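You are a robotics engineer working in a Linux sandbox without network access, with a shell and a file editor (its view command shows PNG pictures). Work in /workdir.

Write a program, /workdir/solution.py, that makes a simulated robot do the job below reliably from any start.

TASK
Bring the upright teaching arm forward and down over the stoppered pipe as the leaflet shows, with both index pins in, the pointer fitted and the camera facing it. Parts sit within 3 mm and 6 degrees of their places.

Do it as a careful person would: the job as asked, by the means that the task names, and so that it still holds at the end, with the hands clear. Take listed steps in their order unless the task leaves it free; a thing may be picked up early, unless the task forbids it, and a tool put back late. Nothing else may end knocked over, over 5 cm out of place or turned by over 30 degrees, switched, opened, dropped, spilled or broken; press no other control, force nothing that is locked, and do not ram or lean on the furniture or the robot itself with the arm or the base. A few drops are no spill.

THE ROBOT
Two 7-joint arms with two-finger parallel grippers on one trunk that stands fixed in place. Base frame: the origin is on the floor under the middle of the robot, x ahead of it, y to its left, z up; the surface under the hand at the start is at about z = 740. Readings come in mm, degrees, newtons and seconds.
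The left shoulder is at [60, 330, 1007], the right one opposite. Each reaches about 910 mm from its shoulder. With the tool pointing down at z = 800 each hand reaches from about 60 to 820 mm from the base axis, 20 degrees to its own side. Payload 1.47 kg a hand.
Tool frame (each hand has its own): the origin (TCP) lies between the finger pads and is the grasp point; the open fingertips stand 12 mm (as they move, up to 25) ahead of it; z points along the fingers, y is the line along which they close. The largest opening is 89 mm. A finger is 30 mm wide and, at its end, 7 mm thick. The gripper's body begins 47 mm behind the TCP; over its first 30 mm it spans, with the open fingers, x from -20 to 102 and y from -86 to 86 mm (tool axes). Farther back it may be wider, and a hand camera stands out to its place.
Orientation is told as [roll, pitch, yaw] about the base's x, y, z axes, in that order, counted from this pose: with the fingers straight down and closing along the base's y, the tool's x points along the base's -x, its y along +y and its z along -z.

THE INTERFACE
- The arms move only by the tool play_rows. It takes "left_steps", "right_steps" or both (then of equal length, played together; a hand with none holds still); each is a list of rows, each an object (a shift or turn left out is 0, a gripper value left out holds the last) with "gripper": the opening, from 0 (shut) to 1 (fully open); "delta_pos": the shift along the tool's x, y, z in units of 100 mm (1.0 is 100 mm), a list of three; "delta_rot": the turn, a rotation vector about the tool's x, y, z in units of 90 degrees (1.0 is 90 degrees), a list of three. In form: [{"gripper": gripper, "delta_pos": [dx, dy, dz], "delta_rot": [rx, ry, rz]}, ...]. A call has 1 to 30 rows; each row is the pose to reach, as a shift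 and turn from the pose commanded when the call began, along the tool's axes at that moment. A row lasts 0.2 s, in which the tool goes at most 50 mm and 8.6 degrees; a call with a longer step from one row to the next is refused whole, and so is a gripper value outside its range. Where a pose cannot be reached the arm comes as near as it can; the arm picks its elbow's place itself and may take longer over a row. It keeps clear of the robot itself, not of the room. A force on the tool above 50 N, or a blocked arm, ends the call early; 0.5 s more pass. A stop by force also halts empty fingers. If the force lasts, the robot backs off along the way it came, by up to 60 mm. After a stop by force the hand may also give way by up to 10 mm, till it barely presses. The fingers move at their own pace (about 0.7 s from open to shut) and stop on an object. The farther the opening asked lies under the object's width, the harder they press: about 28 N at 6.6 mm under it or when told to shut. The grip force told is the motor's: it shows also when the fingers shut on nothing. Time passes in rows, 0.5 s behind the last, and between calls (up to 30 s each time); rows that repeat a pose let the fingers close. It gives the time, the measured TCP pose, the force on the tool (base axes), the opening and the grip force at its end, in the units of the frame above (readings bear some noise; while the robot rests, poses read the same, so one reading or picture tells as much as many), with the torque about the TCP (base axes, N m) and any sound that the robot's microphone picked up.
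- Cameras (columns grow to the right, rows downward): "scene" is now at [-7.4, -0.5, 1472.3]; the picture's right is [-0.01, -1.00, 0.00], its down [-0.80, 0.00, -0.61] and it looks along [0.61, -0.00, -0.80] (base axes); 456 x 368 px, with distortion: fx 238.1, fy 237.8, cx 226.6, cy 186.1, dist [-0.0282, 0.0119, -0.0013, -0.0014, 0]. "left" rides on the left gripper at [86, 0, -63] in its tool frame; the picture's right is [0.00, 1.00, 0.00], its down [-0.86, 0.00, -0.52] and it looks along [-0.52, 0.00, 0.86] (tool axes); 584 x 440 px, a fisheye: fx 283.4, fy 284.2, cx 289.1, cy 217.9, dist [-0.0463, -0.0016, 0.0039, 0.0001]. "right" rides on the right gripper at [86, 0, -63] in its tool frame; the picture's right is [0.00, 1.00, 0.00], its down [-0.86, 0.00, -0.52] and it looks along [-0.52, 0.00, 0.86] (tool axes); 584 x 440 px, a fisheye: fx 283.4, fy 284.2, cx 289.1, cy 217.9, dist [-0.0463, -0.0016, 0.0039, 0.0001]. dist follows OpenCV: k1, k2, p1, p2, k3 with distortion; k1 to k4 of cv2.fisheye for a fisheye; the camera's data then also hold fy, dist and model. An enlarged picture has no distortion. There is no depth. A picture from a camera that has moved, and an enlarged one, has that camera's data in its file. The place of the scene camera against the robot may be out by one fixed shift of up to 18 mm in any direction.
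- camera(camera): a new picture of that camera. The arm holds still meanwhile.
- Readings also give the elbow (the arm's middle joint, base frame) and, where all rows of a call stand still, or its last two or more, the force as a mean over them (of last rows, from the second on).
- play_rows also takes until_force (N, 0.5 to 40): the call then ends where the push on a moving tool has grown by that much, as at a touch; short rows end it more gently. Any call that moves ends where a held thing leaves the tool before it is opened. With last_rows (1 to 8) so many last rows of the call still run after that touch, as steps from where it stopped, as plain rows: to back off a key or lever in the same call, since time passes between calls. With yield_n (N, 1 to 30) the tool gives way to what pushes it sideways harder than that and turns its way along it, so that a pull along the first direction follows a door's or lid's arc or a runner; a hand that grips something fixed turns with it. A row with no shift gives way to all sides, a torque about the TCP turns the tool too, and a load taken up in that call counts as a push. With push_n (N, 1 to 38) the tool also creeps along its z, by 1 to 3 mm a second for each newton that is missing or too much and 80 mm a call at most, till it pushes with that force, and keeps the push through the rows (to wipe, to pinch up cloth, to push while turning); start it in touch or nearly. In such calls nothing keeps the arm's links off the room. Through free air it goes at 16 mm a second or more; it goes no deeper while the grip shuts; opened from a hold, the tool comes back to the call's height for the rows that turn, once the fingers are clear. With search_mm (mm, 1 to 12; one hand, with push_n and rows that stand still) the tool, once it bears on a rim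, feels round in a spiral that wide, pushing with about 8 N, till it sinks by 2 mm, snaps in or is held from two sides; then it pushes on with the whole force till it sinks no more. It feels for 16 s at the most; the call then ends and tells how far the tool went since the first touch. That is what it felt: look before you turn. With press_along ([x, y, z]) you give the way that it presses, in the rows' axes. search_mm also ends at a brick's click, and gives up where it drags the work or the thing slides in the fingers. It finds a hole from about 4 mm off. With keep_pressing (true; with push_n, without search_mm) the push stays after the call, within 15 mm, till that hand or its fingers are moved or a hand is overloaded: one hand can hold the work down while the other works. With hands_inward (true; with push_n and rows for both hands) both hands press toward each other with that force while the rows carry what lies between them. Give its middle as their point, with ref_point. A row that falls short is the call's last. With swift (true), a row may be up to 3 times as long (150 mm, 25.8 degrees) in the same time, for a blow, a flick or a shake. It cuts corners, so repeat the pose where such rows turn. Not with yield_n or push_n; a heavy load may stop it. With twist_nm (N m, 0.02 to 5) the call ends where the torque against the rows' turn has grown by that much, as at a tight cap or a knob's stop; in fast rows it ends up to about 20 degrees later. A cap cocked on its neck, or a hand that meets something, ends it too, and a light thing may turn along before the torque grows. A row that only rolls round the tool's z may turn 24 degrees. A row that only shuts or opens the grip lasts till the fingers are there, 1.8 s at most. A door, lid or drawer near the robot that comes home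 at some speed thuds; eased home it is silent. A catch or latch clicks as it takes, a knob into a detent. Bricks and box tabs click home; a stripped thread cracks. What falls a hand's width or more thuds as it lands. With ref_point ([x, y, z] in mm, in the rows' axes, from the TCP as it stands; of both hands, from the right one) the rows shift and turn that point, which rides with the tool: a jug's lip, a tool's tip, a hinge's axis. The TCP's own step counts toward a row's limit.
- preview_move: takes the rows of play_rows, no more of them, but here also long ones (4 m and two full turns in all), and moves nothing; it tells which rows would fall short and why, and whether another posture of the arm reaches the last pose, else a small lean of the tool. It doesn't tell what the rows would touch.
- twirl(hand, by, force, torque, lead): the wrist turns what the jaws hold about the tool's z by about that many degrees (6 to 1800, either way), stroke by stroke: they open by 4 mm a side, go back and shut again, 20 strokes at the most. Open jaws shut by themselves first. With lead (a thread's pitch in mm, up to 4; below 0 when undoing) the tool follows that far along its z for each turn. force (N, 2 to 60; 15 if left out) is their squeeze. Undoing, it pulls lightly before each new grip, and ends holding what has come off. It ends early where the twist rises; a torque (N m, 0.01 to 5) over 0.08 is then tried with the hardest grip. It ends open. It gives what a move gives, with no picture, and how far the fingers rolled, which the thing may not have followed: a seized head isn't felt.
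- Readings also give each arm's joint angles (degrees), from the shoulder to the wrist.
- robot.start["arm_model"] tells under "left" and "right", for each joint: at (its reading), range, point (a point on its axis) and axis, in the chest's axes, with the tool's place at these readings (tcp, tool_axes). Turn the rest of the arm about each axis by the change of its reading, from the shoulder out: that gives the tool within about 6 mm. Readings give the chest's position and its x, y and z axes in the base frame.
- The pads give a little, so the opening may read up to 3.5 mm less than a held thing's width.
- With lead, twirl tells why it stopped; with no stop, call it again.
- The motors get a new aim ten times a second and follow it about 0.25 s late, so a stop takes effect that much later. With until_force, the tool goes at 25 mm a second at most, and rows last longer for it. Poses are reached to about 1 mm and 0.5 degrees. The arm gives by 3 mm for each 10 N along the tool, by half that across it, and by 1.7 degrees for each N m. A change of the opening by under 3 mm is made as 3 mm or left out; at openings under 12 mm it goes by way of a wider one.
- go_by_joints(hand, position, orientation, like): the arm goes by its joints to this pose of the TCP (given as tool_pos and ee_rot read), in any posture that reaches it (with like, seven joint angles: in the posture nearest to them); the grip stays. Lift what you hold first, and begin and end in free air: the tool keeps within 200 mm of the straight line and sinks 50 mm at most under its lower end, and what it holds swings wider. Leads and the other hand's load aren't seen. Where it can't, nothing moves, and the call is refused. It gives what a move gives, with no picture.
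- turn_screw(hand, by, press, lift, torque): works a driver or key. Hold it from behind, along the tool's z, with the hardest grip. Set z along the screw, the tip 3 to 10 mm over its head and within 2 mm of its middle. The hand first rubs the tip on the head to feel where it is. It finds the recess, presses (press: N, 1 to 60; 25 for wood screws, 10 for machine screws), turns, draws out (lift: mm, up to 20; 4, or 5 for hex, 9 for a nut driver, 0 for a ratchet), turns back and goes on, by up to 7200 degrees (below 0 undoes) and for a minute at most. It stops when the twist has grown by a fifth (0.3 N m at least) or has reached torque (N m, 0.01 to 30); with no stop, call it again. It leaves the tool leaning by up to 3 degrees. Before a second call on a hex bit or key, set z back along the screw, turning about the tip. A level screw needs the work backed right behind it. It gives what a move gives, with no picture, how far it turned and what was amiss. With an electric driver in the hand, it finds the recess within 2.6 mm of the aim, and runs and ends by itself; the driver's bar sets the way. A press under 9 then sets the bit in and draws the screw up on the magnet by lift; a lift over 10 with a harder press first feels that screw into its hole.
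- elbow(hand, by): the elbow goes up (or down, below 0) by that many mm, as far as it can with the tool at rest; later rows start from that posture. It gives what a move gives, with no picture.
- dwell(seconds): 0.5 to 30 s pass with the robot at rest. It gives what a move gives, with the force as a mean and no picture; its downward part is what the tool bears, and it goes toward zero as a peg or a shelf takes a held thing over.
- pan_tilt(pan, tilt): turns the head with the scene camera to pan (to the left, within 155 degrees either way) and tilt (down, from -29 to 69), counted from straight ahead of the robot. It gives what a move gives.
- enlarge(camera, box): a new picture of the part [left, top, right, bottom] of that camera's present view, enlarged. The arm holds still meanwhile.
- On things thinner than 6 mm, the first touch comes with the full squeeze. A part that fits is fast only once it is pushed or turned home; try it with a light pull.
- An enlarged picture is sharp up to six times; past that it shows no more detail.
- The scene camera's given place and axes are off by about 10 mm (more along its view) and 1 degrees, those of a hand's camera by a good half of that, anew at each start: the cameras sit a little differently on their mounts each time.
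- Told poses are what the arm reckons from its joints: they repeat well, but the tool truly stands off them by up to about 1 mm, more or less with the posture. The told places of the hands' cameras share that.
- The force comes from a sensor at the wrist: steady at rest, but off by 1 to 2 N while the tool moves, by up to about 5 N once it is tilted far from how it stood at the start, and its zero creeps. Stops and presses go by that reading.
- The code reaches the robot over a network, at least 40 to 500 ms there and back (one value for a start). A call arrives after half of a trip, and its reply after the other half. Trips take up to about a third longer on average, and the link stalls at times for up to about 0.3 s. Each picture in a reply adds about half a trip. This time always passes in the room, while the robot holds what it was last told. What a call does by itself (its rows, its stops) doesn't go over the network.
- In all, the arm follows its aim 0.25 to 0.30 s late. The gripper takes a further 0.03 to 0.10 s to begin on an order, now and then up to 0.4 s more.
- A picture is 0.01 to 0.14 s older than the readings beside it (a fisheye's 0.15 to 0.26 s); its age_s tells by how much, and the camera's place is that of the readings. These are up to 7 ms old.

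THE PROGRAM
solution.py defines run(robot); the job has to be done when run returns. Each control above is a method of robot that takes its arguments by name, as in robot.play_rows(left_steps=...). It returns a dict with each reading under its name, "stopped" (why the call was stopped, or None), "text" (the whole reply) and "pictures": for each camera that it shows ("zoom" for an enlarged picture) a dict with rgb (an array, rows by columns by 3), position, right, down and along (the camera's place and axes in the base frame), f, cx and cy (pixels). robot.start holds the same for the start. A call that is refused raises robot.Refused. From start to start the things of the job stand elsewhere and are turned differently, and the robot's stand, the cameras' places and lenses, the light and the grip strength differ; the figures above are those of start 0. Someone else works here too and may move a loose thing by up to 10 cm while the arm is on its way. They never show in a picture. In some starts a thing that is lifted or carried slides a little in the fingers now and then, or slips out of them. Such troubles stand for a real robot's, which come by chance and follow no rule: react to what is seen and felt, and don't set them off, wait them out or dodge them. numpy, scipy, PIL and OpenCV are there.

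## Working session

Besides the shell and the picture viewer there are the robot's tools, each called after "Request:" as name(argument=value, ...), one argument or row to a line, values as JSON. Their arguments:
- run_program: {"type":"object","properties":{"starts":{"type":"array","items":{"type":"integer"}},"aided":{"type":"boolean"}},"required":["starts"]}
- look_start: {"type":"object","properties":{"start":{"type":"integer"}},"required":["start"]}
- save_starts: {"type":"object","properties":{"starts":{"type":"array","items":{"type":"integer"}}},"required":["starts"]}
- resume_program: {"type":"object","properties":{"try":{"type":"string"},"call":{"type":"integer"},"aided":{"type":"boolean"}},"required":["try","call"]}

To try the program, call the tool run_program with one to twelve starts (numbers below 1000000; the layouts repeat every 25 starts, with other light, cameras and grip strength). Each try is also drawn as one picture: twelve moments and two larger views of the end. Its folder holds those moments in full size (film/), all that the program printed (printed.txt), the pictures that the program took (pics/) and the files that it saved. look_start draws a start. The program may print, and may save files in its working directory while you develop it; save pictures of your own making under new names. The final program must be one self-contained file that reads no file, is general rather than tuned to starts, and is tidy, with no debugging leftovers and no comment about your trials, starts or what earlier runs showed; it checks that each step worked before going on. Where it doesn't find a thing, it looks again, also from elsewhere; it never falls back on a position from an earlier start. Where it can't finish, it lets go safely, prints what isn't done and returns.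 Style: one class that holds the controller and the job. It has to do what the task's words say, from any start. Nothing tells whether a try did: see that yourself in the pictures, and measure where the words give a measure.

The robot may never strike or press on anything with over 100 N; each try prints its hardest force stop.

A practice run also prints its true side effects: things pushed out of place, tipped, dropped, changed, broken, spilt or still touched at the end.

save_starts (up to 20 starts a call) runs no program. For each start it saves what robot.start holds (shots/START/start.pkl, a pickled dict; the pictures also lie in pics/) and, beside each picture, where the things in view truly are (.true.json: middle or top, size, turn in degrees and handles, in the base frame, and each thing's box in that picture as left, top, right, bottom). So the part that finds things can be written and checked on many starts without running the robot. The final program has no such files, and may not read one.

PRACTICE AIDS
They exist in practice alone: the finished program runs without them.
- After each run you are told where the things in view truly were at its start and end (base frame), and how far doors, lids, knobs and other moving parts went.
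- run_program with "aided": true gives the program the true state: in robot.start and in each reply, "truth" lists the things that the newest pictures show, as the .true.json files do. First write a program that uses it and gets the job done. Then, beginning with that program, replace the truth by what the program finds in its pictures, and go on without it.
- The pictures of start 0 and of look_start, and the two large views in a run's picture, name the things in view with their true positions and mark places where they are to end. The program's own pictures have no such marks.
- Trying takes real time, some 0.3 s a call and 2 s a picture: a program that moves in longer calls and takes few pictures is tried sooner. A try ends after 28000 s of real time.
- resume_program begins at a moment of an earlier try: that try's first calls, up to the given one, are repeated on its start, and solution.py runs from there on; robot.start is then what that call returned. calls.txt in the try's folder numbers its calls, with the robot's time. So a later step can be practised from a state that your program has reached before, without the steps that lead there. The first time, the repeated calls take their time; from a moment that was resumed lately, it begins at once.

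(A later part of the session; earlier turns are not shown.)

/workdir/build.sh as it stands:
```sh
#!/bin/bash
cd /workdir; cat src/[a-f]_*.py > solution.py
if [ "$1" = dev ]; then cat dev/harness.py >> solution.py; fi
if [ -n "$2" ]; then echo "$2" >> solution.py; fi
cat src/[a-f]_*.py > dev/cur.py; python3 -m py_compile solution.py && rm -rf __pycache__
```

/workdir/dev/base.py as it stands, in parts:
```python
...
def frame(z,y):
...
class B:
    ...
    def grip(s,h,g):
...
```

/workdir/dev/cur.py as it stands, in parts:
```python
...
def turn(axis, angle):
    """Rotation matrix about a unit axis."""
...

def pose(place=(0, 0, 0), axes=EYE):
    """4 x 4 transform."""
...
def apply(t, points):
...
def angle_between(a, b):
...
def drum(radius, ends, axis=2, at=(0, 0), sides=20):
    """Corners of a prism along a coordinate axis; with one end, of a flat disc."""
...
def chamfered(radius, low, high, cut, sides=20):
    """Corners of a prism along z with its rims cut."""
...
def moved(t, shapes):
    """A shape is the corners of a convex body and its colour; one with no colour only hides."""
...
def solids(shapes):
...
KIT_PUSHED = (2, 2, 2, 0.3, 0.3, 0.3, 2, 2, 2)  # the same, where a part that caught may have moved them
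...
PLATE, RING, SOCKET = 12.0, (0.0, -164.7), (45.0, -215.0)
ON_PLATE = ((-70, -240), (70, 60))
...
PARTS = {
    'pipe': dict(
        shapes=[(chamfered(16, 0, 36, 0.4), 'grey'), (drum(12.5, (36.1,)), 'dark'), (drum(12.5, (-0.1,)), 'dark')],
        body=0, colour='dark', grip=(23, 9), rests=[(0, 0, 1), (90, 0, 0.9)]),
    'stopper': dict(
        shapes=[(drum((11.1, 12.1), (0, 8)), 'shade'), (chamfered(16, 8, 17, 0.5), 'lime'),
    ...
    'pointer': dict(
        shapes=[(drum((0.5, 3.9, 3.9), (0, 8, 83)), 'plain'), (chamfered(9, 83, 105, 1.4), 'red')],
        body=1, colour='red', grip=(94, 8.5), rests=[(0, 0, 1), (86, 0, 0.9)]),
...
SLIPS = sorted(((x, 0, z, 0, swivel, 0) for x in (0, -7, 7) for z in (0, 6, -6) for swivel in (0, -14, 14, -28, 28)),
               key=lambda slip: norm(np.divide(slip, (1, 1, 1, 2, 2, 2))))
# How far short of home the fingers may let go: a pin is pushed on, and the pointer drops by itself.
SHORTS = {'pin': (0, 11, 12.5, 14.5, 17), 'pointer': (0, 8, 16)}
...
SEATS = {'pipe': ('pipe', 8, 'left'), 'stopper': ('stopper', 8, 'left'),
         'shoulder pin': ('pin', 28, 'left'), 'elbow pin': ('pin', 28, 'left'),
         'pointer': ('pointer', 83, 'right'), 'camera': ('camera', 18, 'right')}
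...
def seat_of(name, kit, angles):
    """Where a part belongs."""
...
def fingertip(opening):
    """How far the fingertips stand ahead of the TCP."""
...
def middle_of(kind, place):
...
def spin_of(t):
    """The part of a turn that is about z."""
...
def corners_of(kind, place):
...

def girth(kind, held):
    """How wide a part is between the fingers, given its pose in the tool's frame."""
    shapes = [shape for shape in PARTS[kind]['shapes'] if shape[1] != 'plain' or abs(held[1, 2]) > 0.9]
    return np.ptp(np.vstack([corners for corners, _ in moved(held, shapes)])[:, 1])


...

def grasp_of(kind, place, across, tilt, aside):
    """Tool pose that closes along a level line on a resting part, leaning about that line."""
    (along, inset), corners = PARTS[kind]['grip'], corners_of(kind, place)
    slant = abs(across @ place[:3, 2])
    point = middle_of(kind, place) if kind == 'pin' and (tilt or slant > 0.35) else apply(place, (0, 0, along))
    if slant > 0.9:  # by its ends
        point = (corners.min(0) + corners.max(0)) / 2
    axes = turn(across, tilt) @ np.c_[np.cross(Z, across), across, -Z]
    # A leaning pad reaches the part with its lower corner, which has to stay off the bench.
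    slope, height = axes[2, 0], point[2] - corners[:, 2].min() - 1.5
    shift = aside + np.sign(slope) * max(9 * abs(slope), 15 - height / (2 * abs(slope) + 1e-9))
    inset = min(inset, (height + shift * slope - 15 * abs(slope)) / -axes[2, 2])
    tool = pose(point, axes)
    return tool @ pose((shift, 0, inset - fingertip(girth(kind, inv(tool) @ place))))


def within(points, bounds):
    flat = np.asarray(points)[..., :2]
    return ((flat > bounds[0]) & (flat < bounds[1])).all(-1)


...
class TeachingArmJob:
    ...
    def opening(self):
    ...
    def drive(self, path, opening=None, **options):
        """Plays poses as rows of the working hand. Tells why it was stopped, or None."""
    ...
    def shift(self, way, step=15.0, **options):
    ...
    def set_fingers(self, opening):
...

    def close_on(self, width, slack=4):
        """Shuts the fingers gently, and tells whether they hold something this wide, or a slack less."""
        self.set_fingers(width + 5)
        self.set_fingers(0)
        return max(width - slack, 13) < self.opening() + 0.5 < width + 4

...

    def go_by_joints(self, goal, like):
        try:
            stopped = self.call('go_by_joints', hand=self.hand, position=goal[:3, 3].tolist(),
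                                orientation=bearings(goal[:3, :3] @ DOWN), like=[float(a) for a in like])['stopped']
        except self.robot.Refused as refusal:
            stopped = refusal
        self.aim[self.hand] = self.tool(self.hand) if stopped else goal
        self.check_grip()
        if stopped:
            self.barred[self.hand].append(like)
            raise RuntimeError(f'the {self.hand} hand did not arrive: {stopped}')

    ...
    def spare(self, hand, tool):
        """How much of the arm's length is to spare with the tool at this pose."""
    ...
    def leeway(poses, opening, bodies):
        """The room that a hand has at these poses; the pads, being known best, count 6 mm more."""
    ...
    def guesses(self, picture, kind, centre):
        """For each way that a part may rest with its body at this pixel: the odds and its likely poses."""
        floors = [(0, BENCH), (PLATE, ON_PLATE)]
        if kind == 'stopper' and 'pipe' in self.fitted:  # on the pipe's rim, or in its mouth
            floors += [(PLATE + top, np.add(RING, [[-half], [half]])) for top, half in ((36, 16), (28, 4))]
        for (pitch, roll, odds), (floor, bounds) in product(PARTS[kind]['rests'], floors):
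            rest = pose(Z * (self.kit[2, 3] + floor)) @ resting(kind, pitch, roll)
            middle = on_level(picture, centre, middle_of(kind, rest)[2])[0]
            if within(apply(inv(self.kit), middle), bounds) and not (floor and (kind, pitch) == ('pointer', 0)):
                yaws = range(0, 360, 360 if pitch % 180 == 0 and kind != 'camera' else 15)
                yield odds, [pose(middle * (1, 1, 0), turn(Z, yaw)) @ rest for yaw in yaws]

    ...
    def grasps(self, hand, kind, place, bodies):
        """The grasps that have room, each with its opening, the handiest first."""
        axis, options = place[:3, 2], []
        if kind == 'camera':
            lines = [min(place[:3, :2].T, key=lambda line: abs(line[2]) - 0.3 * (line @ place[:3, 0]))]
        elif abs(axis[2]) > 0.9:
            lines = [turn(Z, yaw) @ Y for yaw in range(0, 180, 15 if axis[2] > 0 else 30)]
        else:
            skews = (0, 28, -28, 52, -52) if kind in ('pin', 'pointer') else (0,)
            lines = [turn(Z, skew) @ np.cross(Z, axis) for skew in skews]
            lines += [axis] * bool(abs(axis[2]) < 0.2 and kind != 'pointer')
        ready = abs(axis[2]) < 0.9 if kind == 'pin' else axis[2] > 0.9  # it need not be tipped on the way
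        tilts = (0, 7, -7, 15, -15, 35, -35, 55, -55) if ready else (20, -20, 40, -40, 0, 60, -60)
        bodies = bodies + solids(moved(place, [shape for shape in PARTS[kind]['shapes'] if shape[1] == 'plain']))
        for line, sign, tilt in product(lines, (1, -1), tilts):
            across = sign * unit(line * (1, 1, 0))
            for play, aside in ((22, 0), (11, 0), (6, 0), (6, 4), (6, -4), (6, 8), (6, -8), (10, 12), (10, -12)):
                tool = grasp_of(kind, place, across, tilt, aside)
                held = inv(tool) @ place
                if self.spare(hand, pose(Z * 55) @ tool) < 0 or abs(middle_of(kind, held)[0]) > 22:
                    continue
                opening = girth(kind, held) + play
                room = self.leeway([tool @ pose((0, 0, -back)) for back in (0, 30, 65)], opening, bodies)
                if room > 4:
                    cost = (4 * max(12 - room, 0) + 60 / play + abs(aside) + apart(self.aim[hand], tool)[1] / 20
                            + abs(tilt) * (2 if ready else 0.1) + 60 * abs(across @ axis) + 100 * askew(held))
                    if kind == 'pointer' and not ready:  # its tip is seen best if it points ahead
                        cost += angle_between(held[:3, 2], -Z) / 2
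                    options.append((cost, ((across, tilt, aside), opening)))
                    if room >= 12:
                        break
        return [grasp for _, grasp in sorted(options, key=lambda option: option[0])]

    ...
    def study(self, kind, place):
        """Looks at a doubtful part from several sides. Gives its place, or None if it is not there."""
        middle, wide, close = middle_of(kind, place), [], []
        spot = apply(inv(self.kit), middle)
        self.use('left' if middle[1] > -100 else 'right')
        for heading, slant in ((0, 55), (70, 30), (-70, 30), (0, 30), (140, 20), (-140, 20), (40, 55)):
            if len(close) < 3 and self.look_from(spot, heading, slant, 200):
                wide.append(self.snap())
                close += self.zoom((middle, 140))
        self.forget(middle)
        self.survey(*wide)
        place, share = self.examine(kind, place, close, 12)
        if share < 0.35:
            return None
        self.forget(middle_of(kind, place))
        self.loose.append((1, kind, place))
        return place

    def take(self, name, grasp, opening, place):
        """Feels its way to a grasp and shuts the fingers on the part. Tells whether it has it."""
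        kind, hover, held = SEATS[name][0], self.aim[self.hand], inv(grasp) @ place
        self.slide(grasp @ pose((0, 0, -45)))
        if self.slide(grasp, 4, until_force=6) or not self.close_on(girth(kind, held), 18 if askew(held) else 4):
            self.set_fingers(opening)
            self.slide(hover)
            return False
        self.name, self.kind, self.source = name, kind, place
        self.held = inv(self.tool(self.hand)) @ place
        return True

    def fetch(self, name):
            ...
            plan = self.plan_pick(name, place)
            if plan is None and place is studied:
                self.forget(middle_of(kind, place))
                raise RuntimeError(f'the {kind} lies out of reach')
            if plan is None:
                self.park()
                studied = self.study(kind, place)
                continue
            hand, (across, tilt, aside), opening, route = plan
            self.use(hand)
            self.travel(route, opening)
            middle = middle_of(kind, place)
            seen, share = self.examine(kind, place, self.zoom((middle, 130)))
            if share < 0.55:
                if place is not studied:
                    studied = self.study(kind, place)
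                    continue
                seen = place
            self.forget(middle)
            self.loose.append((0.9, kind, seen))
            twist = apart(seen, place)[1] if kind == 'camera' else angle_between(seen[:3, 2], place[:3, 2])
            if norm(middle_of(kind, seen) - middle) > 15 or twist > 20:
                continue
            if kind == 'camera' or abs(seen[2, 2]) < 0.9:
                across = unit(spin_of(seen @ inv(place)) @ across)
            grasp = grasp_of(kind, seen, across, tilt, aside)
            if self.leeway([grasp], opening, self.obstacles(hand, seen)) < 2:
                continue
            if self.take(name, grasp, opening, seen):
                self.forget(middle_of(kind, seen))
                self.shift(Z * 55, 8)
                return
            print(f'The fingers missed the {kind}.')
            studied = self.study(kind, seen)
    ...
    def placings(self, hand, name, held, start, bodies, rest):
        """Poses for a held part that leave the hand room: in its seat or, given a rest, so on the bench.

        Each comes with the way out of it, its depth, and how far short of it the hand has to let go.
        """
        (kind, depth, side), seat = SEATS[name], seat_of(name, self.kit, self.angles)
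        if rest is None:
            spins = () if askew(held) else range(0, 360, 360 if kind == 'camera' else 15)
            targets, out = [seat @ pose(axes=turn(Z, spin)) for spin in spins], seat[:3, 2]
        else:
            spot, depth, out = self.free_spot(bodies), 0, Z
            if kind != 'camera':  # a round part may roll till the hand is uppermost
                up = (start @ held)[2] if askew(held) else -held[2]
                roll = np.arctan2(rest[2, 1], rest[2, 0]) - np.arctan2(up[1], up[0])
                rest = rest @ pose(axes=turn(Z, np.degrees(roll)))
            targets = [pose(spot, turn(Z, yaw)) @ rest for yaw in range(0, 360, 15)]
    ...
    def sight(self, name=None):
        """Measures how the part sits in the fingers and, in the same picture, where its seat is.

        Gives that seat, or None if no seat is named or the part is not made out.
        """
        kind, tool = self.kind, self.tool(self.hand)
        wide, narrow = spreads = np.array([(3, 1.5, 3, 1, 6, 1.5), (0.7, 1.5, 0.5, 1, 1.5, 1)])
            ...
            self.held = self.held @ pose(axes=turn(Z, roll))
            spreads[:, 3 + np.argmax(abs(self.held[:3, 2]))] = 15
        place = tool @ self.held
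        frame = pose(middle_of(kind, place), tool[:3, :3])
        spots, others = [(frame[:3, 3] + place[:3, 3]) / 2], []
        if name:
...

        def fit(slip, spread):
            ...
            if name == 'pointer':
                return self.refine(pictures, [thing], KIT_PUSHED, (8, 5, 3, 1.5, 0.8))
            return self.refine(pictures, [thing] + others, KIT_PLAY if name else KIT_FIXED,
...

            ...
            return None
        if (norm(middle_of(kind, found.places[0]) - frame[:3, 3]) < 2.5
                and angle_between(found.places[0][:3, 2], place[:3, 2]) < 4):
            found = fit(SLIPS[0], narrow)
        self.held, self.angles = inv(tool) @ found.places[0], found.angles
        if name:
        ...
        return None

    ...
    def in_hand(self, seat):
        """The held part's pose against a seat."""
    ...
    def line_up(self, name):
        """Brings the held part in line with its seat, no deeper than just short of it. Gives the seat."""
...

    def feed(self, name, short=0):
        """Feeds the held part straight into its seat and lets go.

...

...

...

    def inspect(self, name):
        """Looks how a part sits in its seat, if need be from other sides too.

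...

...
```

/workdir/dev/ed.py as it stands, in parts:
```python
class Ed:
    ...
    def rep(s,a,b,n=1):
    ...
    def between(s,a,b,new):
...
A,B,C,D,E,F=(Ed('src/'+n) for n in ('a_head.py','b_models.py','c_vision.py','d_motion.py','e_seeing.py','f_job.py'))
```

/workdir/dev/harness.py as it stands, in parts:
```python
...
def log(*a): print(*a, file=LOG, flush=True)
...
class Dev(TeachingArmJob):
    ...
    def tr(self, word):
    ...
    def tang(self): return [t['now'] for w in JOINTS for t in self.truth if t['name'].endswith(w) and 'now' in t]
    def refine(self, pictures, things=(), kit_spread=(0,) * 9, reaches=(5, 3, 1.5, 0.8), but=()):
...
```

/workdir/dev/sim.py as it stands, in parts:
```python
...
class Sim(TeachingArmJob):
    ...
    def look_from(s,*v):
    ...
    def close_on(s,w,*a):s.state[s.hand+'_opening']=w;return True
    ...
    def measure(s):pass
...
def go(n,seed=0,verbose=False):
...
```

View /workdir/m.png

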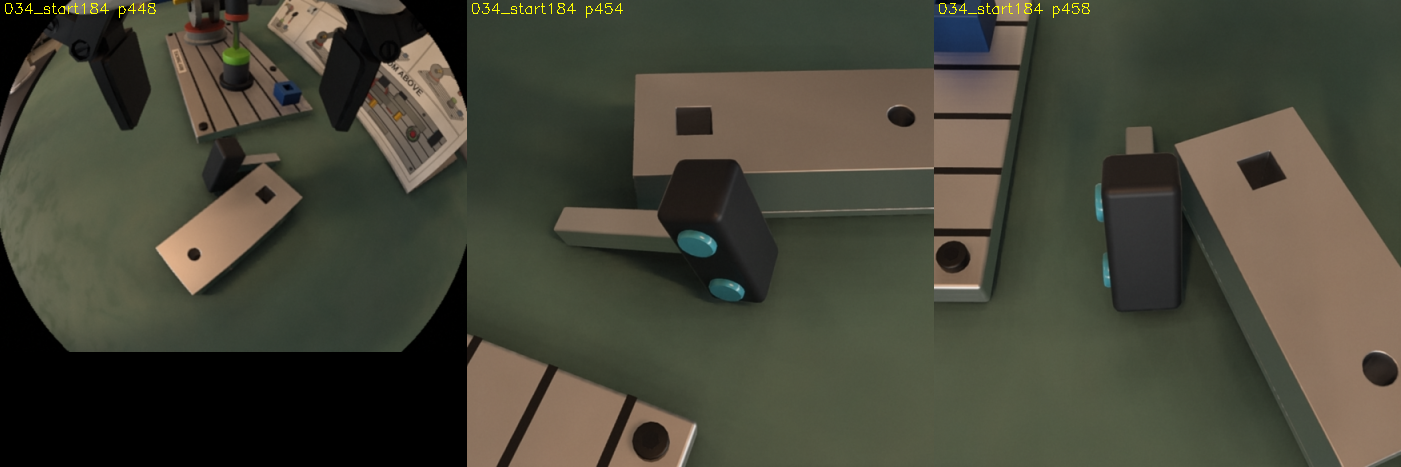

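```bash
cd /workdir && rm -rf dev/src_v5 && cp -r src dev/src_v5 && cat dev/ed.py && python3 - <<'X'
exec(open('dev/ed.py').read())
B.rep("(drum((0.5, 3.9, 3.9), (0, 8, 83)), 'plain'), (chamfered(9, 83, 105, 1.4), 'red')","(drum((0.5, 3.9, 3.9), (0, 6, 83)), 'plain'), (chamfered(9, 83, 105, 1), 'red')")
B.rep("def grasp_of(kind, place, across, tilt, aside):","def grasp_of(kind, place, across, tilt, aside, shy):")
B.rep('''"""Tool pose that closes along a level line on a resting part, leaning about that line."""''',
'''"""Tool pose that closes along a level line on a resting part, leaning about that line.

    It is set aside along the tool's x, and shy of the full depth, by so much.
    """''')
B.rep("return tool @ pose((shift, 0, inset - fingertip(girth(kind, inv(tool) @ place))))","return tool @ pose((shift, 0, inset - shy - fingertip(girth(kind, inv(tool) @ place))))")
B.rep("# How far short of home the fingers may let go","""# Ways to fit the fingers round a part, the best first: their play, and how far aside and shy they grip.
FITTINGS = ((22, 0, 0), (11, 0, 0), (6, 0, 0), (6, 4, 0), (6, -4, 0), (6, 8, 0), (6, -8, 0), (10, 12, 0), (10, -12, 0))
SHALLOW = ((14, 0, 9), (14, 0, 17), (10, 8, 17), (10, -8, 17))  # only for a tall part with flat sides
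# How far short of home the fingers may let go""")
F.rep("""            for play, aside in ((22, 0), (11, 0), (6, 0), (6, 4), (6, -4), (6, 8), (6, -8), (10, 12), (10, -12)):
                tool = grasp_of(kind, place, across, tilt, aside)""","""            for play, aside, shy in FITTINGS + SHALLOW * (kind == 'camera' and abs(place[2, 0]) > 0.5):
                tool = grasp_of(kind, place, across, tilt, aside, shy)""")
F.rep("60 / play + abs(aside) + apart","60 / play + abs(aside) + shy + apart")
F.rep("options.append((cost, ((across, tilt, aside), opening)))","options.append((cost, ((across, tilt, aside, shy), opening)))")
F.rep("hand, (across, tilt, aside), opening, route = plan","hand, (across, *manner), opening, route = plan")
F.rep("grasp = grasp_of(kind, seen, across, tilt, aside)","grasp = grasp_of(kind, seen, across, *manner)")
F.rep("""        if (norm(middle_of(kind, found.places[0]) - frame[:3, 3]) < 2.5
                and angle_between(found.places[0][:3, 2], place[:3, 2]) < 4):
            found = fit(SLIPS[0], narrow)
""","""        if angle_between(found.places[0][:3, 2], place[:3, 2]) < 4:  # only clear slips are believed
            slide = apply(inv(frame), middle_of(kind, found.places[0]))
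            found = fit((*slide * (norm(slide) > 2.5), 0, 0, 0), narrow)
""")
F.rep("""            spreads[:, 3 + np.argmax(abs(self.held[:3, 2]))] = 15
""","""            spreads[:, 3 + np.argmax(abs(self.held[:3, 2]))] = 15
        if kind == 'pointer':  # a small swivel of it hardly shows
            narrow[4] = 0.5
""")
F.between("    def feed(self, name, short=0):","    def inspect(self, name):",'''    def threaded(self):
        """Whether a picture shows the held pointer so far down its tube that it will slide home by itself."""
        seat = self.sight('pointer')
        return seat is not None and self.in_hand(seat)[2, 3] < 65 and self.in_hand(seat)[2, 2] > 0.99

    def feed(self, name, short=0):
        """Feeds the held part straight into its seat and lets go.

        Pins and pointer have tapered tips and are only pushed; the rest feel for the hole if they catch.
        """
        (kind, depth, _), seat = SEATS[name], self.line_up(name)
        out = seat[:3, 2]

        def gap():
            return self.in_hand(seat)[2, 3]

        self.fitted[name] = pose((0, 0, short))
        try:
            if kind == 'pointer':
                self.shift(out * (short + 2.5 - gap()), 2.5, until_force=3)
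            else:
                self.shift(out * (short + 0.3 - gap()), 1.5, until_force=6 if kind == 'pin' else 4)
                if gap() > 3.5 and kind != 'pin':
                    self.drive([self.aim[self.hand]] * 4, push_n=6, search_mm=3,
                               press_along=(-self.held[:3, 2]).tolist())
            if not (self.threaded() if kind == 'pointer' else gap() < short + 3.5):
                self.shift(out * (depth + 22 - gap()), 5)
                del self.fitted[name]
                raise RuntimeError(f'the {name} did not go in')
            self.fitted[name], self.held = pose((0, 0, gap()), spin_of(self.in_hand(seat))), None
        finally:
            if self.held is None:
                self.set_fingers(self.opening() + 9)
                self.shift(out * 20, 8)
                self.shift(out * 30)

''')
X
grep -n "grasp_of\|\.grasps(" dev/*.py | grep -v "cur.py\|fallback" | cut -c1-160; cat dev/sim.py | cut -c1-220
```

```text
class Ed:
    def __init__(s,p):s.p='/workdir/'+p;s.s=open(s.p).read()
    def rep(s,a,b,n=1):
        assert s.s.count(a)>=1,('missing',a)
        assert n==0 or s.s.count(a)==n,('count',s.s.count(a),a)
        s.s=s.s.replace(a,b);open(s.p,'w').write(s.s);return s
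    def between(s,a,b,new):
        i=s.s.index(a);j=s.s.index(b,i+1) if b else len(s.s);s.s=s.s[:i]+new+s.s[j:];open(s.p,'w').write(s.s);return s
A,B,C,D,E,F=(Ed('src/'+n) for n in ('a_head.py','b_models.py','c_vision.py','d_motion.py','e_seeing.py','f_job.py'))
dev/sim.py:70:        r=super().plan_pick(name,place);s.notes.append('%s:%s%d%s%s'%(name[:4],r[0][0],r[1][1],'a'*bool(r[1][2]),'t'*bool(r[2]-girth(SEATS[name][0
dev/t_elbow.py:13:      g=grasp_of('pin',place,sign*across,t,0)
# kinematic dry run of the whole job with perception stubbed
import sys,pickle,glob,json,time,traceback
exec(open('/workdir/dev/cur.py').read())
np.set_printoptions(precision=0,suppress=True,linewidth=200)
import warnings; warnings.filterwarnings('ignore', message='Gimbal')
def truth(n):
    T={}
    for f in glob.glob(f'/workdir/shots/{n}/**/*.true.json',recursive=True):
        j=json.load(open(f));j=j if isinstance(j,list) else j.get('things',j)
        for t in j:T[(t['name'],tuple(t['centre']))]=t
    L=[];holder=[]
    for t in T.values():
        k=t['name'].split()[-1];c=np.array(t['centre'],float)
        if k=='arm':Y=c[1]
        if k not in PARTS:continue
        pitch=90 if t['tilt']>45 else 0
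        yaw={'pin':t['yaw'],'camera':t['yaw']+90*(pitch>0)}.get(k,0)
        r=pose(axes=turn(Z,yaw))@resting(k,pitch,0)
        mid=apply(r,(0,0,max(c[:,2].max() for c,_ in PARTS[k]['shapes'])/2))
        place=pose((c[0]-mid[0],c[1]-mid[1],740))@r;L.append((.8,k,place))
        if k=='pointer':holder=moved(pose((c[0],c[1],740),turn(Z,t['yaw'])),HOLDER)
    return Y,L,holder
class R:
    class Refused(Exception):pass
class Sim(TeachingArmJob):
    verbose=False
    def setup(s,Y,L,holder,leaf):s.T=(Y,L,holder,leaf);s.notes=[];s.n=0;s.cpu=0;s.t0=time.process_time();s.bad=[];s.cmd=dict(s.aim)
    def step(s,h,goal):
        (q,),(ok,)=s.solve(h,s.joints(h)[None],goal,4)
        if not ok:s.bad.append(('ik',h,goal[:3,3]))
        lo,hi=np.transpose(s.state['arm_model'][h]['range'])
        if ((q<lo)|(q>hi)).any() or q[3]<28:s.bad.append(('limit',h,q.round()))
        s.state[h+'_joint angles']=q;s.state[h+'_tool_pos']=goal[:3,3];s.state[h+'_ee_rot']=Rotation.from_matrix(goal[:3,:3]@DOWN).as_euler('xyz',degrees=True);s.cmd[h]=goal
    def call(s,control,**a):
        s.n+=1;h=s.hand;s.cpu=max(s.cpu,time.process_time()-s.t0)
        if control=='play_rows':
            c=s.cmd[h]
            for r in a[h+'_steps']:
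                if 'delta_pos' in r:
                    g=c@nudge(np.r_[np.array(r['delta_pos'])*100,np.array(r['delta_rot'])*90]);d=apart(s.cmd[h],g)
                    if d[0]>50 or d[1]>8.6:s.bad.append(('long row',d))
                    s.step(h,g)
                if 'gripper' in r:s.state[h+'_opening']=r['gripper']*WIDEST
        if control=='go_by_joints':
            if s.held is not None:s.top=max(getattr(s,'top',0),corners_of(s.kind,pose(a['position'],Rotation.from_euler('xyz',a['orientation'],degrees=True).as_matrix()@DOWN)@s.held)[:,2].min()-740)
            g=pose(a['position'],Rotation.from_euler('xyz',a['orientation'],degrees=True).as_matrix()@DOWN);like=np.array(a['like'])
            s.state[h+'_joint angles']=like.astype(float);s.step(h,g)
        if s.verbose and control not in ('pan_tilt','dwell'):print('  ',control[:2],h[0],len(a.get(h+'_steps',[])),s.state[h+'_tool_pos'],s.state[h+'_ee_rot'],s.joints(h))
        s.t0=time.process_time();return dict(stopped=None)
    def find_kit(s):
        s.kit=pose((623,s.T[0],740));s.leaflet_place=s.T[3];s.leaflet=moved(s.kit@s.leaflet_place,LEAFLET)
    def look_from(s,*v):
        r=super().look_from(*v)
        if not r:s.notes.append('nolook %s %d'%(s.hand[0],v[1]))
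        return r
    def snap(s):return dict(camera=s.hand,tool=s.tool(s.hand))
    def zoom(s,*a):return []
    def spot_kit(s,p):return s.kit
    def find_leaflet(s,*a):pass
    def reconcile(s,*a):return 1
    def survey(s,*p):
        if not s.holder:s.loose=list(s.T[1]);s.holder=s.T[2]
    def examine(s,kind,place,*a):return place,1
    def study(s,kind,place):s.notes.append('study');return place
    def close_on(s,w,*a):s.state[s.hand+'_opening']=w;return True
    def sight(s,name=None):return name and seat_of(name,s.kit,s.angles)
    def inspect(s,name):return seat_of(name,s.kit,s.angles)
    def measure(s):pass
    def plan_pick(s,name,place):
        r=super().plan_pick(name,place);s.notes.append('%s:%s%d%s%s'%(name[:4],r[0][0],r[1][1],'a'*bool(r[1][2]),'t'*bool(r[2]-girth(SEATS[name][0],inv(grasp_of(SEATS[name][0],place,*r[1]))@place)<10)+'e'*bool(abs(r[1][0
    def carry(s,rests):
        s.top=0;t0=s.n;r=super().carry(rests)
        if r:s.notes.append('^%d'%s.top)
        return r
    def put_down(s):
        super().put_down();s.notes.append('down')
    def feed(s,name,short=0):
        if short:s.notes.append('short%g'%short)
        super().feed(name,short)
    def persist(s,step,*a):
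        if s.verbose:print('STEP',step.__name__,a)
        return step(*a)
def scatter(Y,L,holder,rng):
    # move each loose part by up to 10 cm, keeping it clear of the others and of the kit
    out=[]
    for sc,k,p in L:
        for _ in range(100):
            a=rng.uniform(0,360);d=turn(Z,a)@X*rng.uniform(0,100);m=middle_of(k,p)*(1,1,0)
            t=pose(m+d,turn(Z,rng.uniform(-40,40)))@pose(-m);q=t@p
            hs=moved(t,holder) if k=='pointer' else []
            pts=np.vstack([skin(box(*zip(c.min(0),c.max(0))),8) for c,_ in moved(q,PARTS[k]['shapes'])+hs])
            others=[x for _,kk,pp in out+L[len(out)+1:] for x in moved(pp,PARTS[kk]['shapes'])]+(holder if k!='pointer' else [])
            if clearance(pts,solids(others+kit_shapes(pose((623,Y,740)),np.zeros(3))))>15 and pts[:,0].min()>330 and (pts[:,0].max()<710 or pts[:,1].min()>Y+90):break
        else:q=p;hs=holder
        if k=='pointer':holder=hs
        out.append((sc,k,q))
    return out,holder
def go(n,seed=0,verbose=False):
    r=R();r.start=pickle.load(open(f'/workdir/shots/{n}/start.pkl','rb'));j=Sim(r);j.verbose=verbose
    Y,L,holder=truth(n);rng=np.random.default_rng(seed*100+n)
    if seed:L,holder=scatter(Y,L,holder,rng)
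    if verbose:print([(k,middle_of(k,p)) for _,k,p in L])
    j.setup(Y,L,holder,pose((rng.uniform(100,160),rng.uniform(-215,-90),0),turn(Z,rng.uniform(-7,7))));t0=time.time()
    import io,contextlib;o=io.StringIO()
    with contextlib.redirect_stdout(sys.stdout if verbose else o):j.work()
    return '%d/%d %.0fs cpu%.0f n%d %s | %s %s'%(n,seed,time.time()-t0,j.cpu,j.n,' '.join(j.notes),o.getvalue().replace('The teaching arm is set up.','OK').strip()[:100],j.bad[:2] or '')
def go2(a):return go(*a)
if __name__=='__main__':
    if sys.argv[1]=='v':print(go(int(sys.argv[2]),int(sys.argv[3]),True))
    else:
        from multiprocessing import Pool
        with Pool(2) as P:
            for l in P.imap(go2,[(n,int(s)) for s in sys.argv[1:] for n in range(12)]):print(l,flush=True)
```

```bash
cd /workdir && python3 - <<'X'
exec(open('dev/ed.py').read())
F.rep("return self.refine(pictures, [thing], KIT_PUSHED, (8, 5, 3, 1.5, 0.8))","return self.refine(pictures, [thing], KIT_PUSHED, (8, 5, 3, 1.5, 0.8), but=[name])")
Ed('dev/sim.py').rep("    def measure(s):pass\n","    def measure(s):pass\n    def threaded(s):return True\n")
Ed('dev/harness.py').rep("    def inspect(self, name):\n","""    def threaded(self):
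        r = super().threaded(); log('  threaded', r, 'gap %.1f' % self.in_hand(seat_of('pointer', self.kit, self.angles))[2, 3], 'TRUE', self.tr('pointer'), self.tang()); return r
    def inspect(self, name):
""")
X
./build.sh dev "RESUME=('034_start179',274); COUNT=2"
```

```text
(no output)
```

Request:
resume_program(
  try="034_start179",
  call=274,
  aided=true,
)

```text
start 179: the program ran to its end; ended at 614 s after 94 calls; force stops 0; side effects: none; picture: runs/035_start179/film.png
truly, at the start (base frame, mm): index pin middle [470.0, 94.0, 748.0], turned -104.0 degrees; index pin middle [498.0, 149.0, 748.0], turned -75.0 degrees; practice pipe middle [743.0, 239.0, 758.0], turned 9.0 degrees; pipe stopper middle [521.0, 260.0, 748.0], turned -2.0 degrees; mast camera middle [678.0, -209.0, 752.0], turned -3.0 degrees; teach pointer middle [530.0, -140.0, 797.0], turned -115.0 degrees; teaching wrist middle [627.0, 160.0, 1039.0], turned to -0.0 degrees (shut -10.0, open 95.0); teaching forearm middle [657.0, 160.0, 973.0], turned to -0.0 degrees (shut -10.0, open 95.0); teaching upper arm middle [628.0, 160.0, 896.0], turned to -0.0 degrees (shut -10.0, open 55.0); tool holder middle [560.0, -154.0, 754.0], turned -115.0 degrees
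truly, at the end (base frame, mm): index pin middle [634.0, 61.0, 895.0], turned -90.0 degrees; index pin middle [601.0, 140.0, 845.0], turned -90.0 degrees; practice pipe middle [623.0, -4.0, 770.0], turned 12.0 degrees; pipe stopper middle [622.0, -4.0, 788.0], turned 90.0 degrees; mast camera middle [678.0, -209.0, 752.0], turned -3.0 degrees; teach pointer middle [623.0, -6.0, 854.0], turned -124.0 degrees; yellow hose plug middle [468.0, -509.0, 747.0], turned 90.0 degrees
truly, parts that move: teaching wrist turns from -10 (shut) to 95 (open) degrees: -0 at the start, -0 to 70.1 on the way, 69.7 at the end; teaching forearm turns from -10 (shut) to 95 (open) degrees: -0 at the start, -0 to 71.7 on the way, 69.8 at the end; teaching upper arm turns from -10 (shut) to 55 (open) degrees: -0 at the start, -0.1 to 41.4 on the way, 40 at the end
The teaching arm is set up.
real 70s, robot 614s, 368 calls
```

```bash
cd /workdir && dev/sm.sh 035_start179 "STEP install pointer" "" 200 | head -30; python3 dev/show.py s.8 c3 035_start179 $(grep -oP "fit\K\d+(?= sight)" runs/035_start179/log.txt | tail -1 | sed 's/^/f/')
```

```text
STEP install pointer call 274
 pick pointer 'right' [0 1 0] 0 0 0 np.float6440 0.7s
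 fit1 examine [277] ['pointer' [-0.5 0.4 0  0.2 0.1 0 ]] share [79.2 0 0 0 0 ]
 examine pointer share 0.79 pics [277] [530.6 -139.5 796.3] tilt 0 [0 0] TRUE [[530 -140 797] -115 1]
 fit3 sight [286] ['pointer' [0  0.1 0.1 0.5 0  0 ]] kit [0.1 -0.2 -0.1] [40.4 69 69.9] share [82.8 90.6 64.6 90 79.6]
 fit5 sight [288] ['pointer' [-0.1 0  0.2 0  -0.1 0 ]] kit [0.1 0 -0.3] [40.4 69 69.9] share [83.7 97.5 60 93.2 83.3]
 #292 t499 pl r 14 {uf3} [623.3 -5.3 933.8] [0 0 0] F [-0.2 -0.1 -1.2] op 17.7 TOUCH10
 fit7 sight [293] ['pointer' [-0.1 0  0.1 0.5 0  0 ]] kit [0 0.1 0.4] [41 69.7 69.1] share [81.2 96.1 0 81.8 88 ]
 threaded True gap 16.5 TRUE [[623 -6 867] -122 1] [40.9 69.8 69.3]
 fit9 inspect [297] ['pointer' [-0.3 -0.2 -1.7 0.9 -0.3 0 ]] kit [0 0.1 0.3] [41.3 70.5 69.7] share [76.8 94.3 76.7 93.8 78.3]
 inspect pointer [-0.3 -0.1 -0.3] [-0.3 0.9] TRUE [[623 -6 849] -125 1] [41.2 70.6 69.3]
STEP true_up call 297
 fit10 measure [302 303 304 305] kit [0.1 0 0.3] [41.2 70.7 68.8] share [85.3 95.5 89.7 73.8] TRUE [41.2 70.6 69.3]
 fit11 measure [317 318 319 320] kit [-0.1 -0.1 0.1] [40.7 71 69.3] share [84.6 93.7 84.6 72.9] TRUE [40.8 70.8 69.7]
 fit12 measure [332 333 334 335] kit [0.1 0 0.4] [39.8 71 69.7] share [84 94.1 87.8 73.1] TRUE [39.8 71 69.7]
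 fit13 measure [347 348 349 350] kit [0.3 0 0.3] [39.9 71.5 69.6] share [85.7 94.8 88.9 74.1] TRUE [39.9 71.4 69.7]
 fit14 measure [362 363 364 365] kit [0 0.1 0.2] [40 69.9 69.7] share [84.1 95 86.1 75.7] TRUE [40 69.8 69.7]
>>> The teaching arm is set up.
```

View /workdir/m.png

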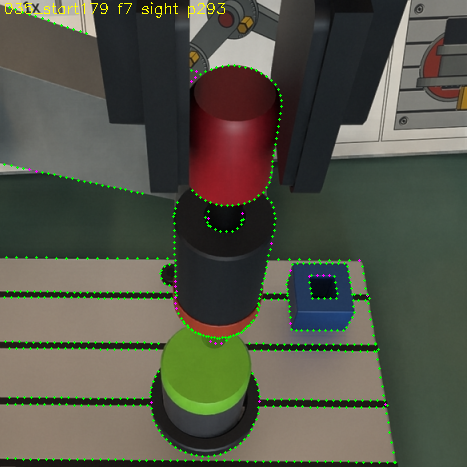

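```bash
cd /workdir && cat dev/sim_drop.py | cut -c1-260; echo ------; cat dev/sim_far.py | cut -c1-260; grep -h -A3 "slipped out" runs/0[23]*/log.txt | grep -c slipped
```

```text
# dry run: one part lies where it might have dropped
exec(open('/workdir/dev/sim.py').read().split("def go2")[0])
ORDER=list(SEATS)
ZONE={'pipe':((-220,70),(-280,120)),'stopper':((-220,70),(-280,120)),'shoulder pin':((-200,-20),(-200,80)),'elbow pin':((-200,30),(-200,40)),'pointer':((-170,90),(-380,-110)),'camera':((-220,90),(-380,-150))}
def drop(a,verbose=False):
    name,seed=a;rng=np.random.default_rng(seed*7+ORDER.index(name));n=seed%12
    r=R();r.start=pickle.load(open(f'/workdir/shots/{n}/start.pkl','rb'));j=Sim(r);j.verbose=verbose
    Y,L,holder=truth(n);j.setup(Y,L,holder,pose((rng.uniform(100,160),rng.uniform(-215,-90),0),turn(Z,rng.uniform(-7,7))))
    for h in HANDS:j.hand=h;j.go_by_joints(PARKED[h],EASY_JOINTS)
    j.find_kit();j.survey();j.hand=SEATS[name][2];k=ORDER.index(name);kind=SEATS[name][0]
    for o in ORDER[:k+1]:
        j.loose.remove(next(x for x in j.loose if x[1]==SEATS[o][0])) if False else j.loose.pop([x[1] for x in j.loose].index(SEATS[o][0]))
        if o!=name:j.fitted[o]=pose()
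    if k>1:j.angles=ANGLES.copy()
    bodies=[b for b in j.obstacles(j.hand) if b[2][2]>741]
    while True:
        rs=PARTS[kind]['rests'];rs=rs[1:] if kind in('pointer','camera') else rs[:1] if kind=='pin' else rs
        pitch,roll,_=rs[rng.integers(len(rs))];x,y=(rng.uniform(*z) for z in ZONE[name]);on=within((x,y),ON_PLATE)
        place=j.kit@pose((x,y,PLATE*on),turn(Z,rng.uniform(0,360)))@resting(kind,pitch,roll)
        pts=np.vstack([apply(place,skin(box(*zip(c.min(0),c.max(0))),5)) for c,_ in PARTS[kind]['shapes'][:2] if np.ptp(c,axis=0).min()>1]);pts=pts[pts[:,2]>740.5+PLATE*on]
        if clearance(pts+Z*.3,bodies)>0.3:break
    j.loose.append((.8,kind,place));t0=time.time();res='OK'
    j.find=lambda nm:next((x[2] for x in j.loose[::-1] if x[1]==kind))
    try:j.install(name)
    except RuntimeError as e:res='FAIL '+str(e)
    return '%s/%d p%d/%d (%d,%d) ax%s %.0fs %s | %s %s'%(name,seed,pitch,roll,x,y,place[:2,2].round(1).tolist(),time.time()-t0,' '.join(x for x in j.notes if x[0]!='^'),res,j.bad[:1] or '')
if __name__=='__main__':
    if sys.argv[1]=='v':print(drop((sys.argv[2],int(sys.argv[3])),True))
    else:
        from multiprocessing import Pool
        with Pool(2) as P:
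            for l in P.imap(drop,[(n,s) for n in (sys.argv[3:] or ORDER) for s in range(int(sys.argv[1]),int(sys.argv[2]))]):print(l,flush=True)
------
# dry run: one part lies on or behind the plate
exec(open('/workdir/dev/sim_drop.py').read().split("if __name__")[0])
for k in ZONE:ZONE[k]=((0,135),ZONE[k][1])
if __name__=='__main__':
    if sys.argv[1]=='v':print(drop((sys.argv[2],int(sys.argv[3])),True))
    else:
        from multiprocessing import Pool
        with Pool(2) as P:
            for l in P.imap(drop,[(n,s) for n in (sys.argv[3:] or ORDER) for s in range(int(sys.argv[1]),int(sys.argv[2]))]):print(l,flush=True)
82
```

```bash
cd /workdir && export OMP_NUM_THREADS=1 && timeout 570 python3 dev/sim_drop.py 0 30 > /tmp/drop0.txt; grep -c . /tmp/drop0.txt; grep FAIL /tmp/drop0.txt | cut -c1-150
```

```text
150
elbow pin/18 p90/0 (9,-114) ax[-0.5, -0.9] 10s elbow pin:none study elbow pin:none | FAIL the pin lies out of reach 
pointer/1 p86/0 (38,-145) ax[0.7, -0.7] 6s pointer:none study pointer:none | FAIL the pointer lies out of reach 
pointer/6 p86/0 (-8,-127) ax[0.5, -0.9] 7s pointer:none study pointer:none | FAIL the pointer lies out of reach 
pointer/22 p86/0 (36,-166) ax[0.5, -0.8] 6s pointer:none study pointer:none | FAIL the pointer lies out of reach 
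pointer/27 p86/0 (31,-140) ax[-1.0, -0.0] 5s pointer:none study pointer:none | FAIL the pointer lies out of reach multiprocessing.pool.RemoteTraceback: 
"""
Traceback (most recent call last):
  File "/workdir/dev/sim_drop.py", line 24, in drop
    try:j.install(name)
        ~~~~~~~~~^^^^^^
  File "<string>", line 1647, in install
  File "<string>", line 1497, in bring
  File "<string>", line 1333, in fetch
  File "<string>", line 71, in plan_pick
  File "<string>", line 1260, in plan_pick
  File "<string>", line 1236, in grasps
TypeError: can't multiply sequence by non-int of type 'numpy.bool'
"""

The above exception was the direct cause of the following exception:

Traceback (most recent call last):
  File "/workdir/dev/sim_drop.py", line 32, in <module>
    for l in P.imap(drop,[(n,s) for n in (sys.argv[3:] or ORDER) for s in range(int(sys.argv[1]),int(sys.argv[2]))]):print(l,flush=True)
             ~~~~~~^^^^^^^^^^^^^^^^^^^^^^^^^^^^^^^^^^^^^^^^^^^^^^^^^^^^^^^^^^^^^^^^^^^^^^^^^^^^^^^^^^^^^^^^^^^^^^^^^
TypeError: can't multiply sequence by non-int of type 'numpy.bool'
```

```bash
cd /workdir && python3 - <<'X'
exec(open('dev/ed.py').read())
B.between("# Ways to fit the fingers round a part","# How far short of home the fingers may let go","""# How the fingers may be fitted round a part, the best way first: their play, how far aside they
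# stand, and how far from its usual grip they hold it (a camera by a wing, a pointer by its shaft).
SNUG = [(play, aside, (0, 0, 0)) for play, aside
        in ((22, 0), (11, 0), (6, 0), (6, 4), (6, -4), (6, 8), (6, -8), (10, 12), (10, -12))]
FITTINGS = {'camera': SNUG + [(14, 0, (x, 0, 0)) for x in (9, -9, 17, -17)],
            'pointer': SNUG[:5] + [(play, 0, (0, 0, z)) for z in (-45, -62, -78) for play in (16, 8)]}
""")
B.between("def girth(kind, held):","def within(points, bounds):",'''def by_shaft(kind, held):
    """Whether a part is held far from its body, given its pose in the tool's frame."""
    return kind == 'pointer' and norm(middle_of(kind, held) - 20 * Z) > 30


def askew(held):
    """Whether a part is pinched by its corners."""
    return 0.35 < abs(held[1, 2]) < 0.9


def makeshift(kind, held):
    """Whether a grip will only do to take a part to a better spot."""
    return askew(held) or by_shaft(kind, held)


def girth(kind, held):
    """How wide a part is between the fingers."""
    shapes = [shape for shape in PARTS[kind]['shapes'] if shape[1] != 'plain' or abs(held[1, 2]) > 0.9]
    return 7.8 if by_shaft(kind, held) else np.ptp(np.vstack([corners for corners, _ in moved(held, shapes)])[:, 1])


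def grasp_of(kind, place, across, tilt, aside, offset):
    """Tool pose that closes along a level line on a resting part, leaning about that line."""
    (along, inset), corners = PARTS[kind]['grip'], corners_of(kind, place)
    slant = abs(across @ place[:3, 2])
    point = apply(place, along * Z + offset)
    if slant > 0.9:  # by its ends
        point = (corners.min(0) + corners.max(0)) / 2
    elif kind == 'pin' and (tilt or slant > 0.35):
        point = middle_of(kind, place)
    axes = turn(across, tilt) @ np.c_[np.cross(Z, across), across, -Z]
    # A leaning pad reaches the part with its lower corner, which has to stay off the bench.
    slope, height = axes[2, 0], point[2] - corners[:, 2].min() - 1.5
    shift = aside + np.sign(slope) * max(9 * abs(slope), 15 - height / (2 * abs(slope) + 1e-9))
    inset = min(inset, (height + shift * slope - 15 * abs(slope)) / -axes[2, 2])
    tool = pose(point, axes) @ pose((shift, 0, inset - 25))
    return tool @ pose((0, 0, 25 - fingertip(girth(kind, inv(tool) @ place))))


''')
F.rep("skews = (0, 28, -28, 52, -52) if kind in ('pin', 'pointer') else (0,)","skews = (0, 28, -28, 52, -52) if kind == 'pin' else (0,)")
F.between("            for play, aside, shy in","                opening = girth(kind, held) + play","""            for play, aside, offset in FITTINGS.get(kind, SNUG):
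                tool = grasp_of(kind, place, across, tilt, aside, offset)
                held = inv(tool) @ place
                x, y, _ = middle_of(kind, held)
                if self.spare(hand, pose(Z * 55) @ tool) < 0 or (abs(y) > 4 or ready if any(offset) else abs(x) > 22):
                    continue
""")
F.rep("60 / play + abs(aside) + shy + apart","60 / play + abs(aside) + norm(offset) / 2 + apart")
F.rep("+ 100 * askew(held))","+ 60 * makeshift(kind, held))")
F.rep("((across, tilt, aside, shy), opening)","((across, tilt, aside, offset), opening)")
F.rep("spins = () if askew(held) else","spins = () if makeshift(kind, held) else")
F.rep("""        if self.slide(grasp, 4, until_force=6) or not self.close_on(girth(kind, held), 18 if askew(held) else 4):""",
"""        if self.slide(grasp, 4, until_force=6) or not self.close_on(girth(kind, held), 13 * askew(held)):""")
D.between("    def close_on(self, width, slack=4):","    def go_by_joints(",'''    def close_on(self, width, least=0):
        """Shuts the fingers gently, and tells whether they hold something about this wide, or down to a least."""
        self.set_fingers(width + 5)
        self.set_fingers(0)
        return (least or width - 4) < self.opening() + 0.5 < width + 4

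    def check_grip(self):
        if self.held is not None and self.opening() < (4 if by_shaft(self.kind, self.held) else 12):
            self.held = None
            raise RuntimeError(f'the {self.kind} slipped out of the fingers')

''')
E.rep("""        if kind == 'stopper' and 'pipe' in self.fitted:""","""        if kind == 'pointer':  # its knob may jut out over the plate's edge, or it may lie on its holder
            floors[1] = PLATE, np.add(ON_PLATE, [[-45], [45]])
            for corners, _ in moved(inv(self.kit), self.holder):
                floors.append((28, (corners.min(0)[:2] - 20, corners.max(0)[:2] + 20)))
        if kind == 'stopper' and 'pipe' in self.fitted:""")
F.rep("""        for heading, slant in ((0, 55), (70, 30), (-70, 30), (0, 30), (140, 20), (-140, 20), (40, 55)):
            if len(close) < 3 and self.look_from(spot, heading, slant, 200):""","""        sides = (0, 55), (70, 30), (-70, 30), (0, 30), (140, 20), (-140, 20), (40, 55)
        for distance, side in product((200, 320), sides):
            if len(close) < 3 and self.look_from(spot, *side, distance):""")
X
./build.sh dev; grep -n "notes.append('%s:" dev/sim.py | cut -c1-420
```

```text
71:        r=super().plan_pick(name,place);s.notes.append('%s:%s%d%s%s'%(name[:4],r[0][0],r[1][1],'a'*bool(r[1][2]),'t'*bool(r[2]-girth(SEATS[name][0],inv(grasp_of(SEATS[name][0],place,*r[1]))@place)<10)+'e'*bool(abs(r[1][0]@place[:3,2])>.9)+'k'*bool(.35<abs(r[1][0]@place[:3,2])<.9)) if r else name+':none');return r
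```

```bash
cd /workdir && python3 - <<'X'
exec(open('dev/ed.py').read())
F.between("                x, y, _ = middle_of(kind, held)\n","                opening = girth(kind, held) + play","""                x, y, _ = middle_of(kind, held)
                if by_shaft(kind, held):  # the fingers have to shut clear of the knob
                    sound = not ready and self.leeway([tool], 8, solids(shapes[1:])) > 8
                else:
                    sound = abs(x) < 22 and (abs(y) < 4 or not any(offset))
                if not sound or self.spare(hand, pose(Z * 55) @ tool) < 0:
                    continue
""")
F.rep("""        bodies = bodies + solids(moved(place, [shape for shape in PARTS[kind]['shapes'] if shape[1] == 'plain']))
""","""        shapes = moved(place, PARTS[kind]['shapes'])
        bodies = bodies + solids(shape for shape in shapes if shape[1] == 'plain')
""")
Ed('dev/sim.py').rep("'a'*bool(r[1][2])","'a'*bool(r[1][2])+'S'*any(r[1][3])")
X
./build.sh dev; export OMP_NUM_THREADS=1; timeout 570 python3 dev/sim_drop.py 0 40 pointer camera > /tmp/drop1.txt; grep -c . /tmp/drop1.txt; grep -E "FAIL|S[tek]* |\[\(" /tmp/drop1.txt | cut -c1-170
```

```text
80
pointer/1 p86/0 (38,-145) ax[0.7, -0.7] 2s pointer:none study pointer:none | FAIL the pointer lies out of reach 
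pointer/6 p86/0 (-8,-127) ax[0.5, -0.9] 3s pointer:none study pointer:none | FAIL the pointer lies out of reach 
pointer/7 p86/0 (72,-351) ax[-0.9, 0.5] 1s pointer:none study pointer:none | FAIL the pointer lies out of reach 
pointer/8 p86/0 (-86,-196) ax[0.1, -1.0] 4s poin:r40St down poin:r60 | OK 
pointer/14 p86/0 (-92,-195) ax[0.2, 1.0] 4s poin:r-20S down poin:r60 | OK 
pointer/22 p86/0 (36,-166) ax[0.5, -0.8] 2s pointer:none study pointer:none | FAIL the pointer lies out of reach 
pointer/26 p86/0 (17,-215) ax[-0.3, -1.0] 2s pointer:none study pointer:none | FAIL the pointer lies out of reach 
pointer/27 p86/0 (31,-140) ax[-1.0, -0.0] 2s pointer:none study pointer:none | FAIL the pointer lies out of reach 
camera/29 p90/0 (67,-198) ax[-0.8, -0.6] 1s camera:none study camera:none | FAIL the camera lies out of reach 
camera/34 p69/90 (-130,-304) ax[0.5, 0.8] 3s came:r0S down came:r0 | OK 
```

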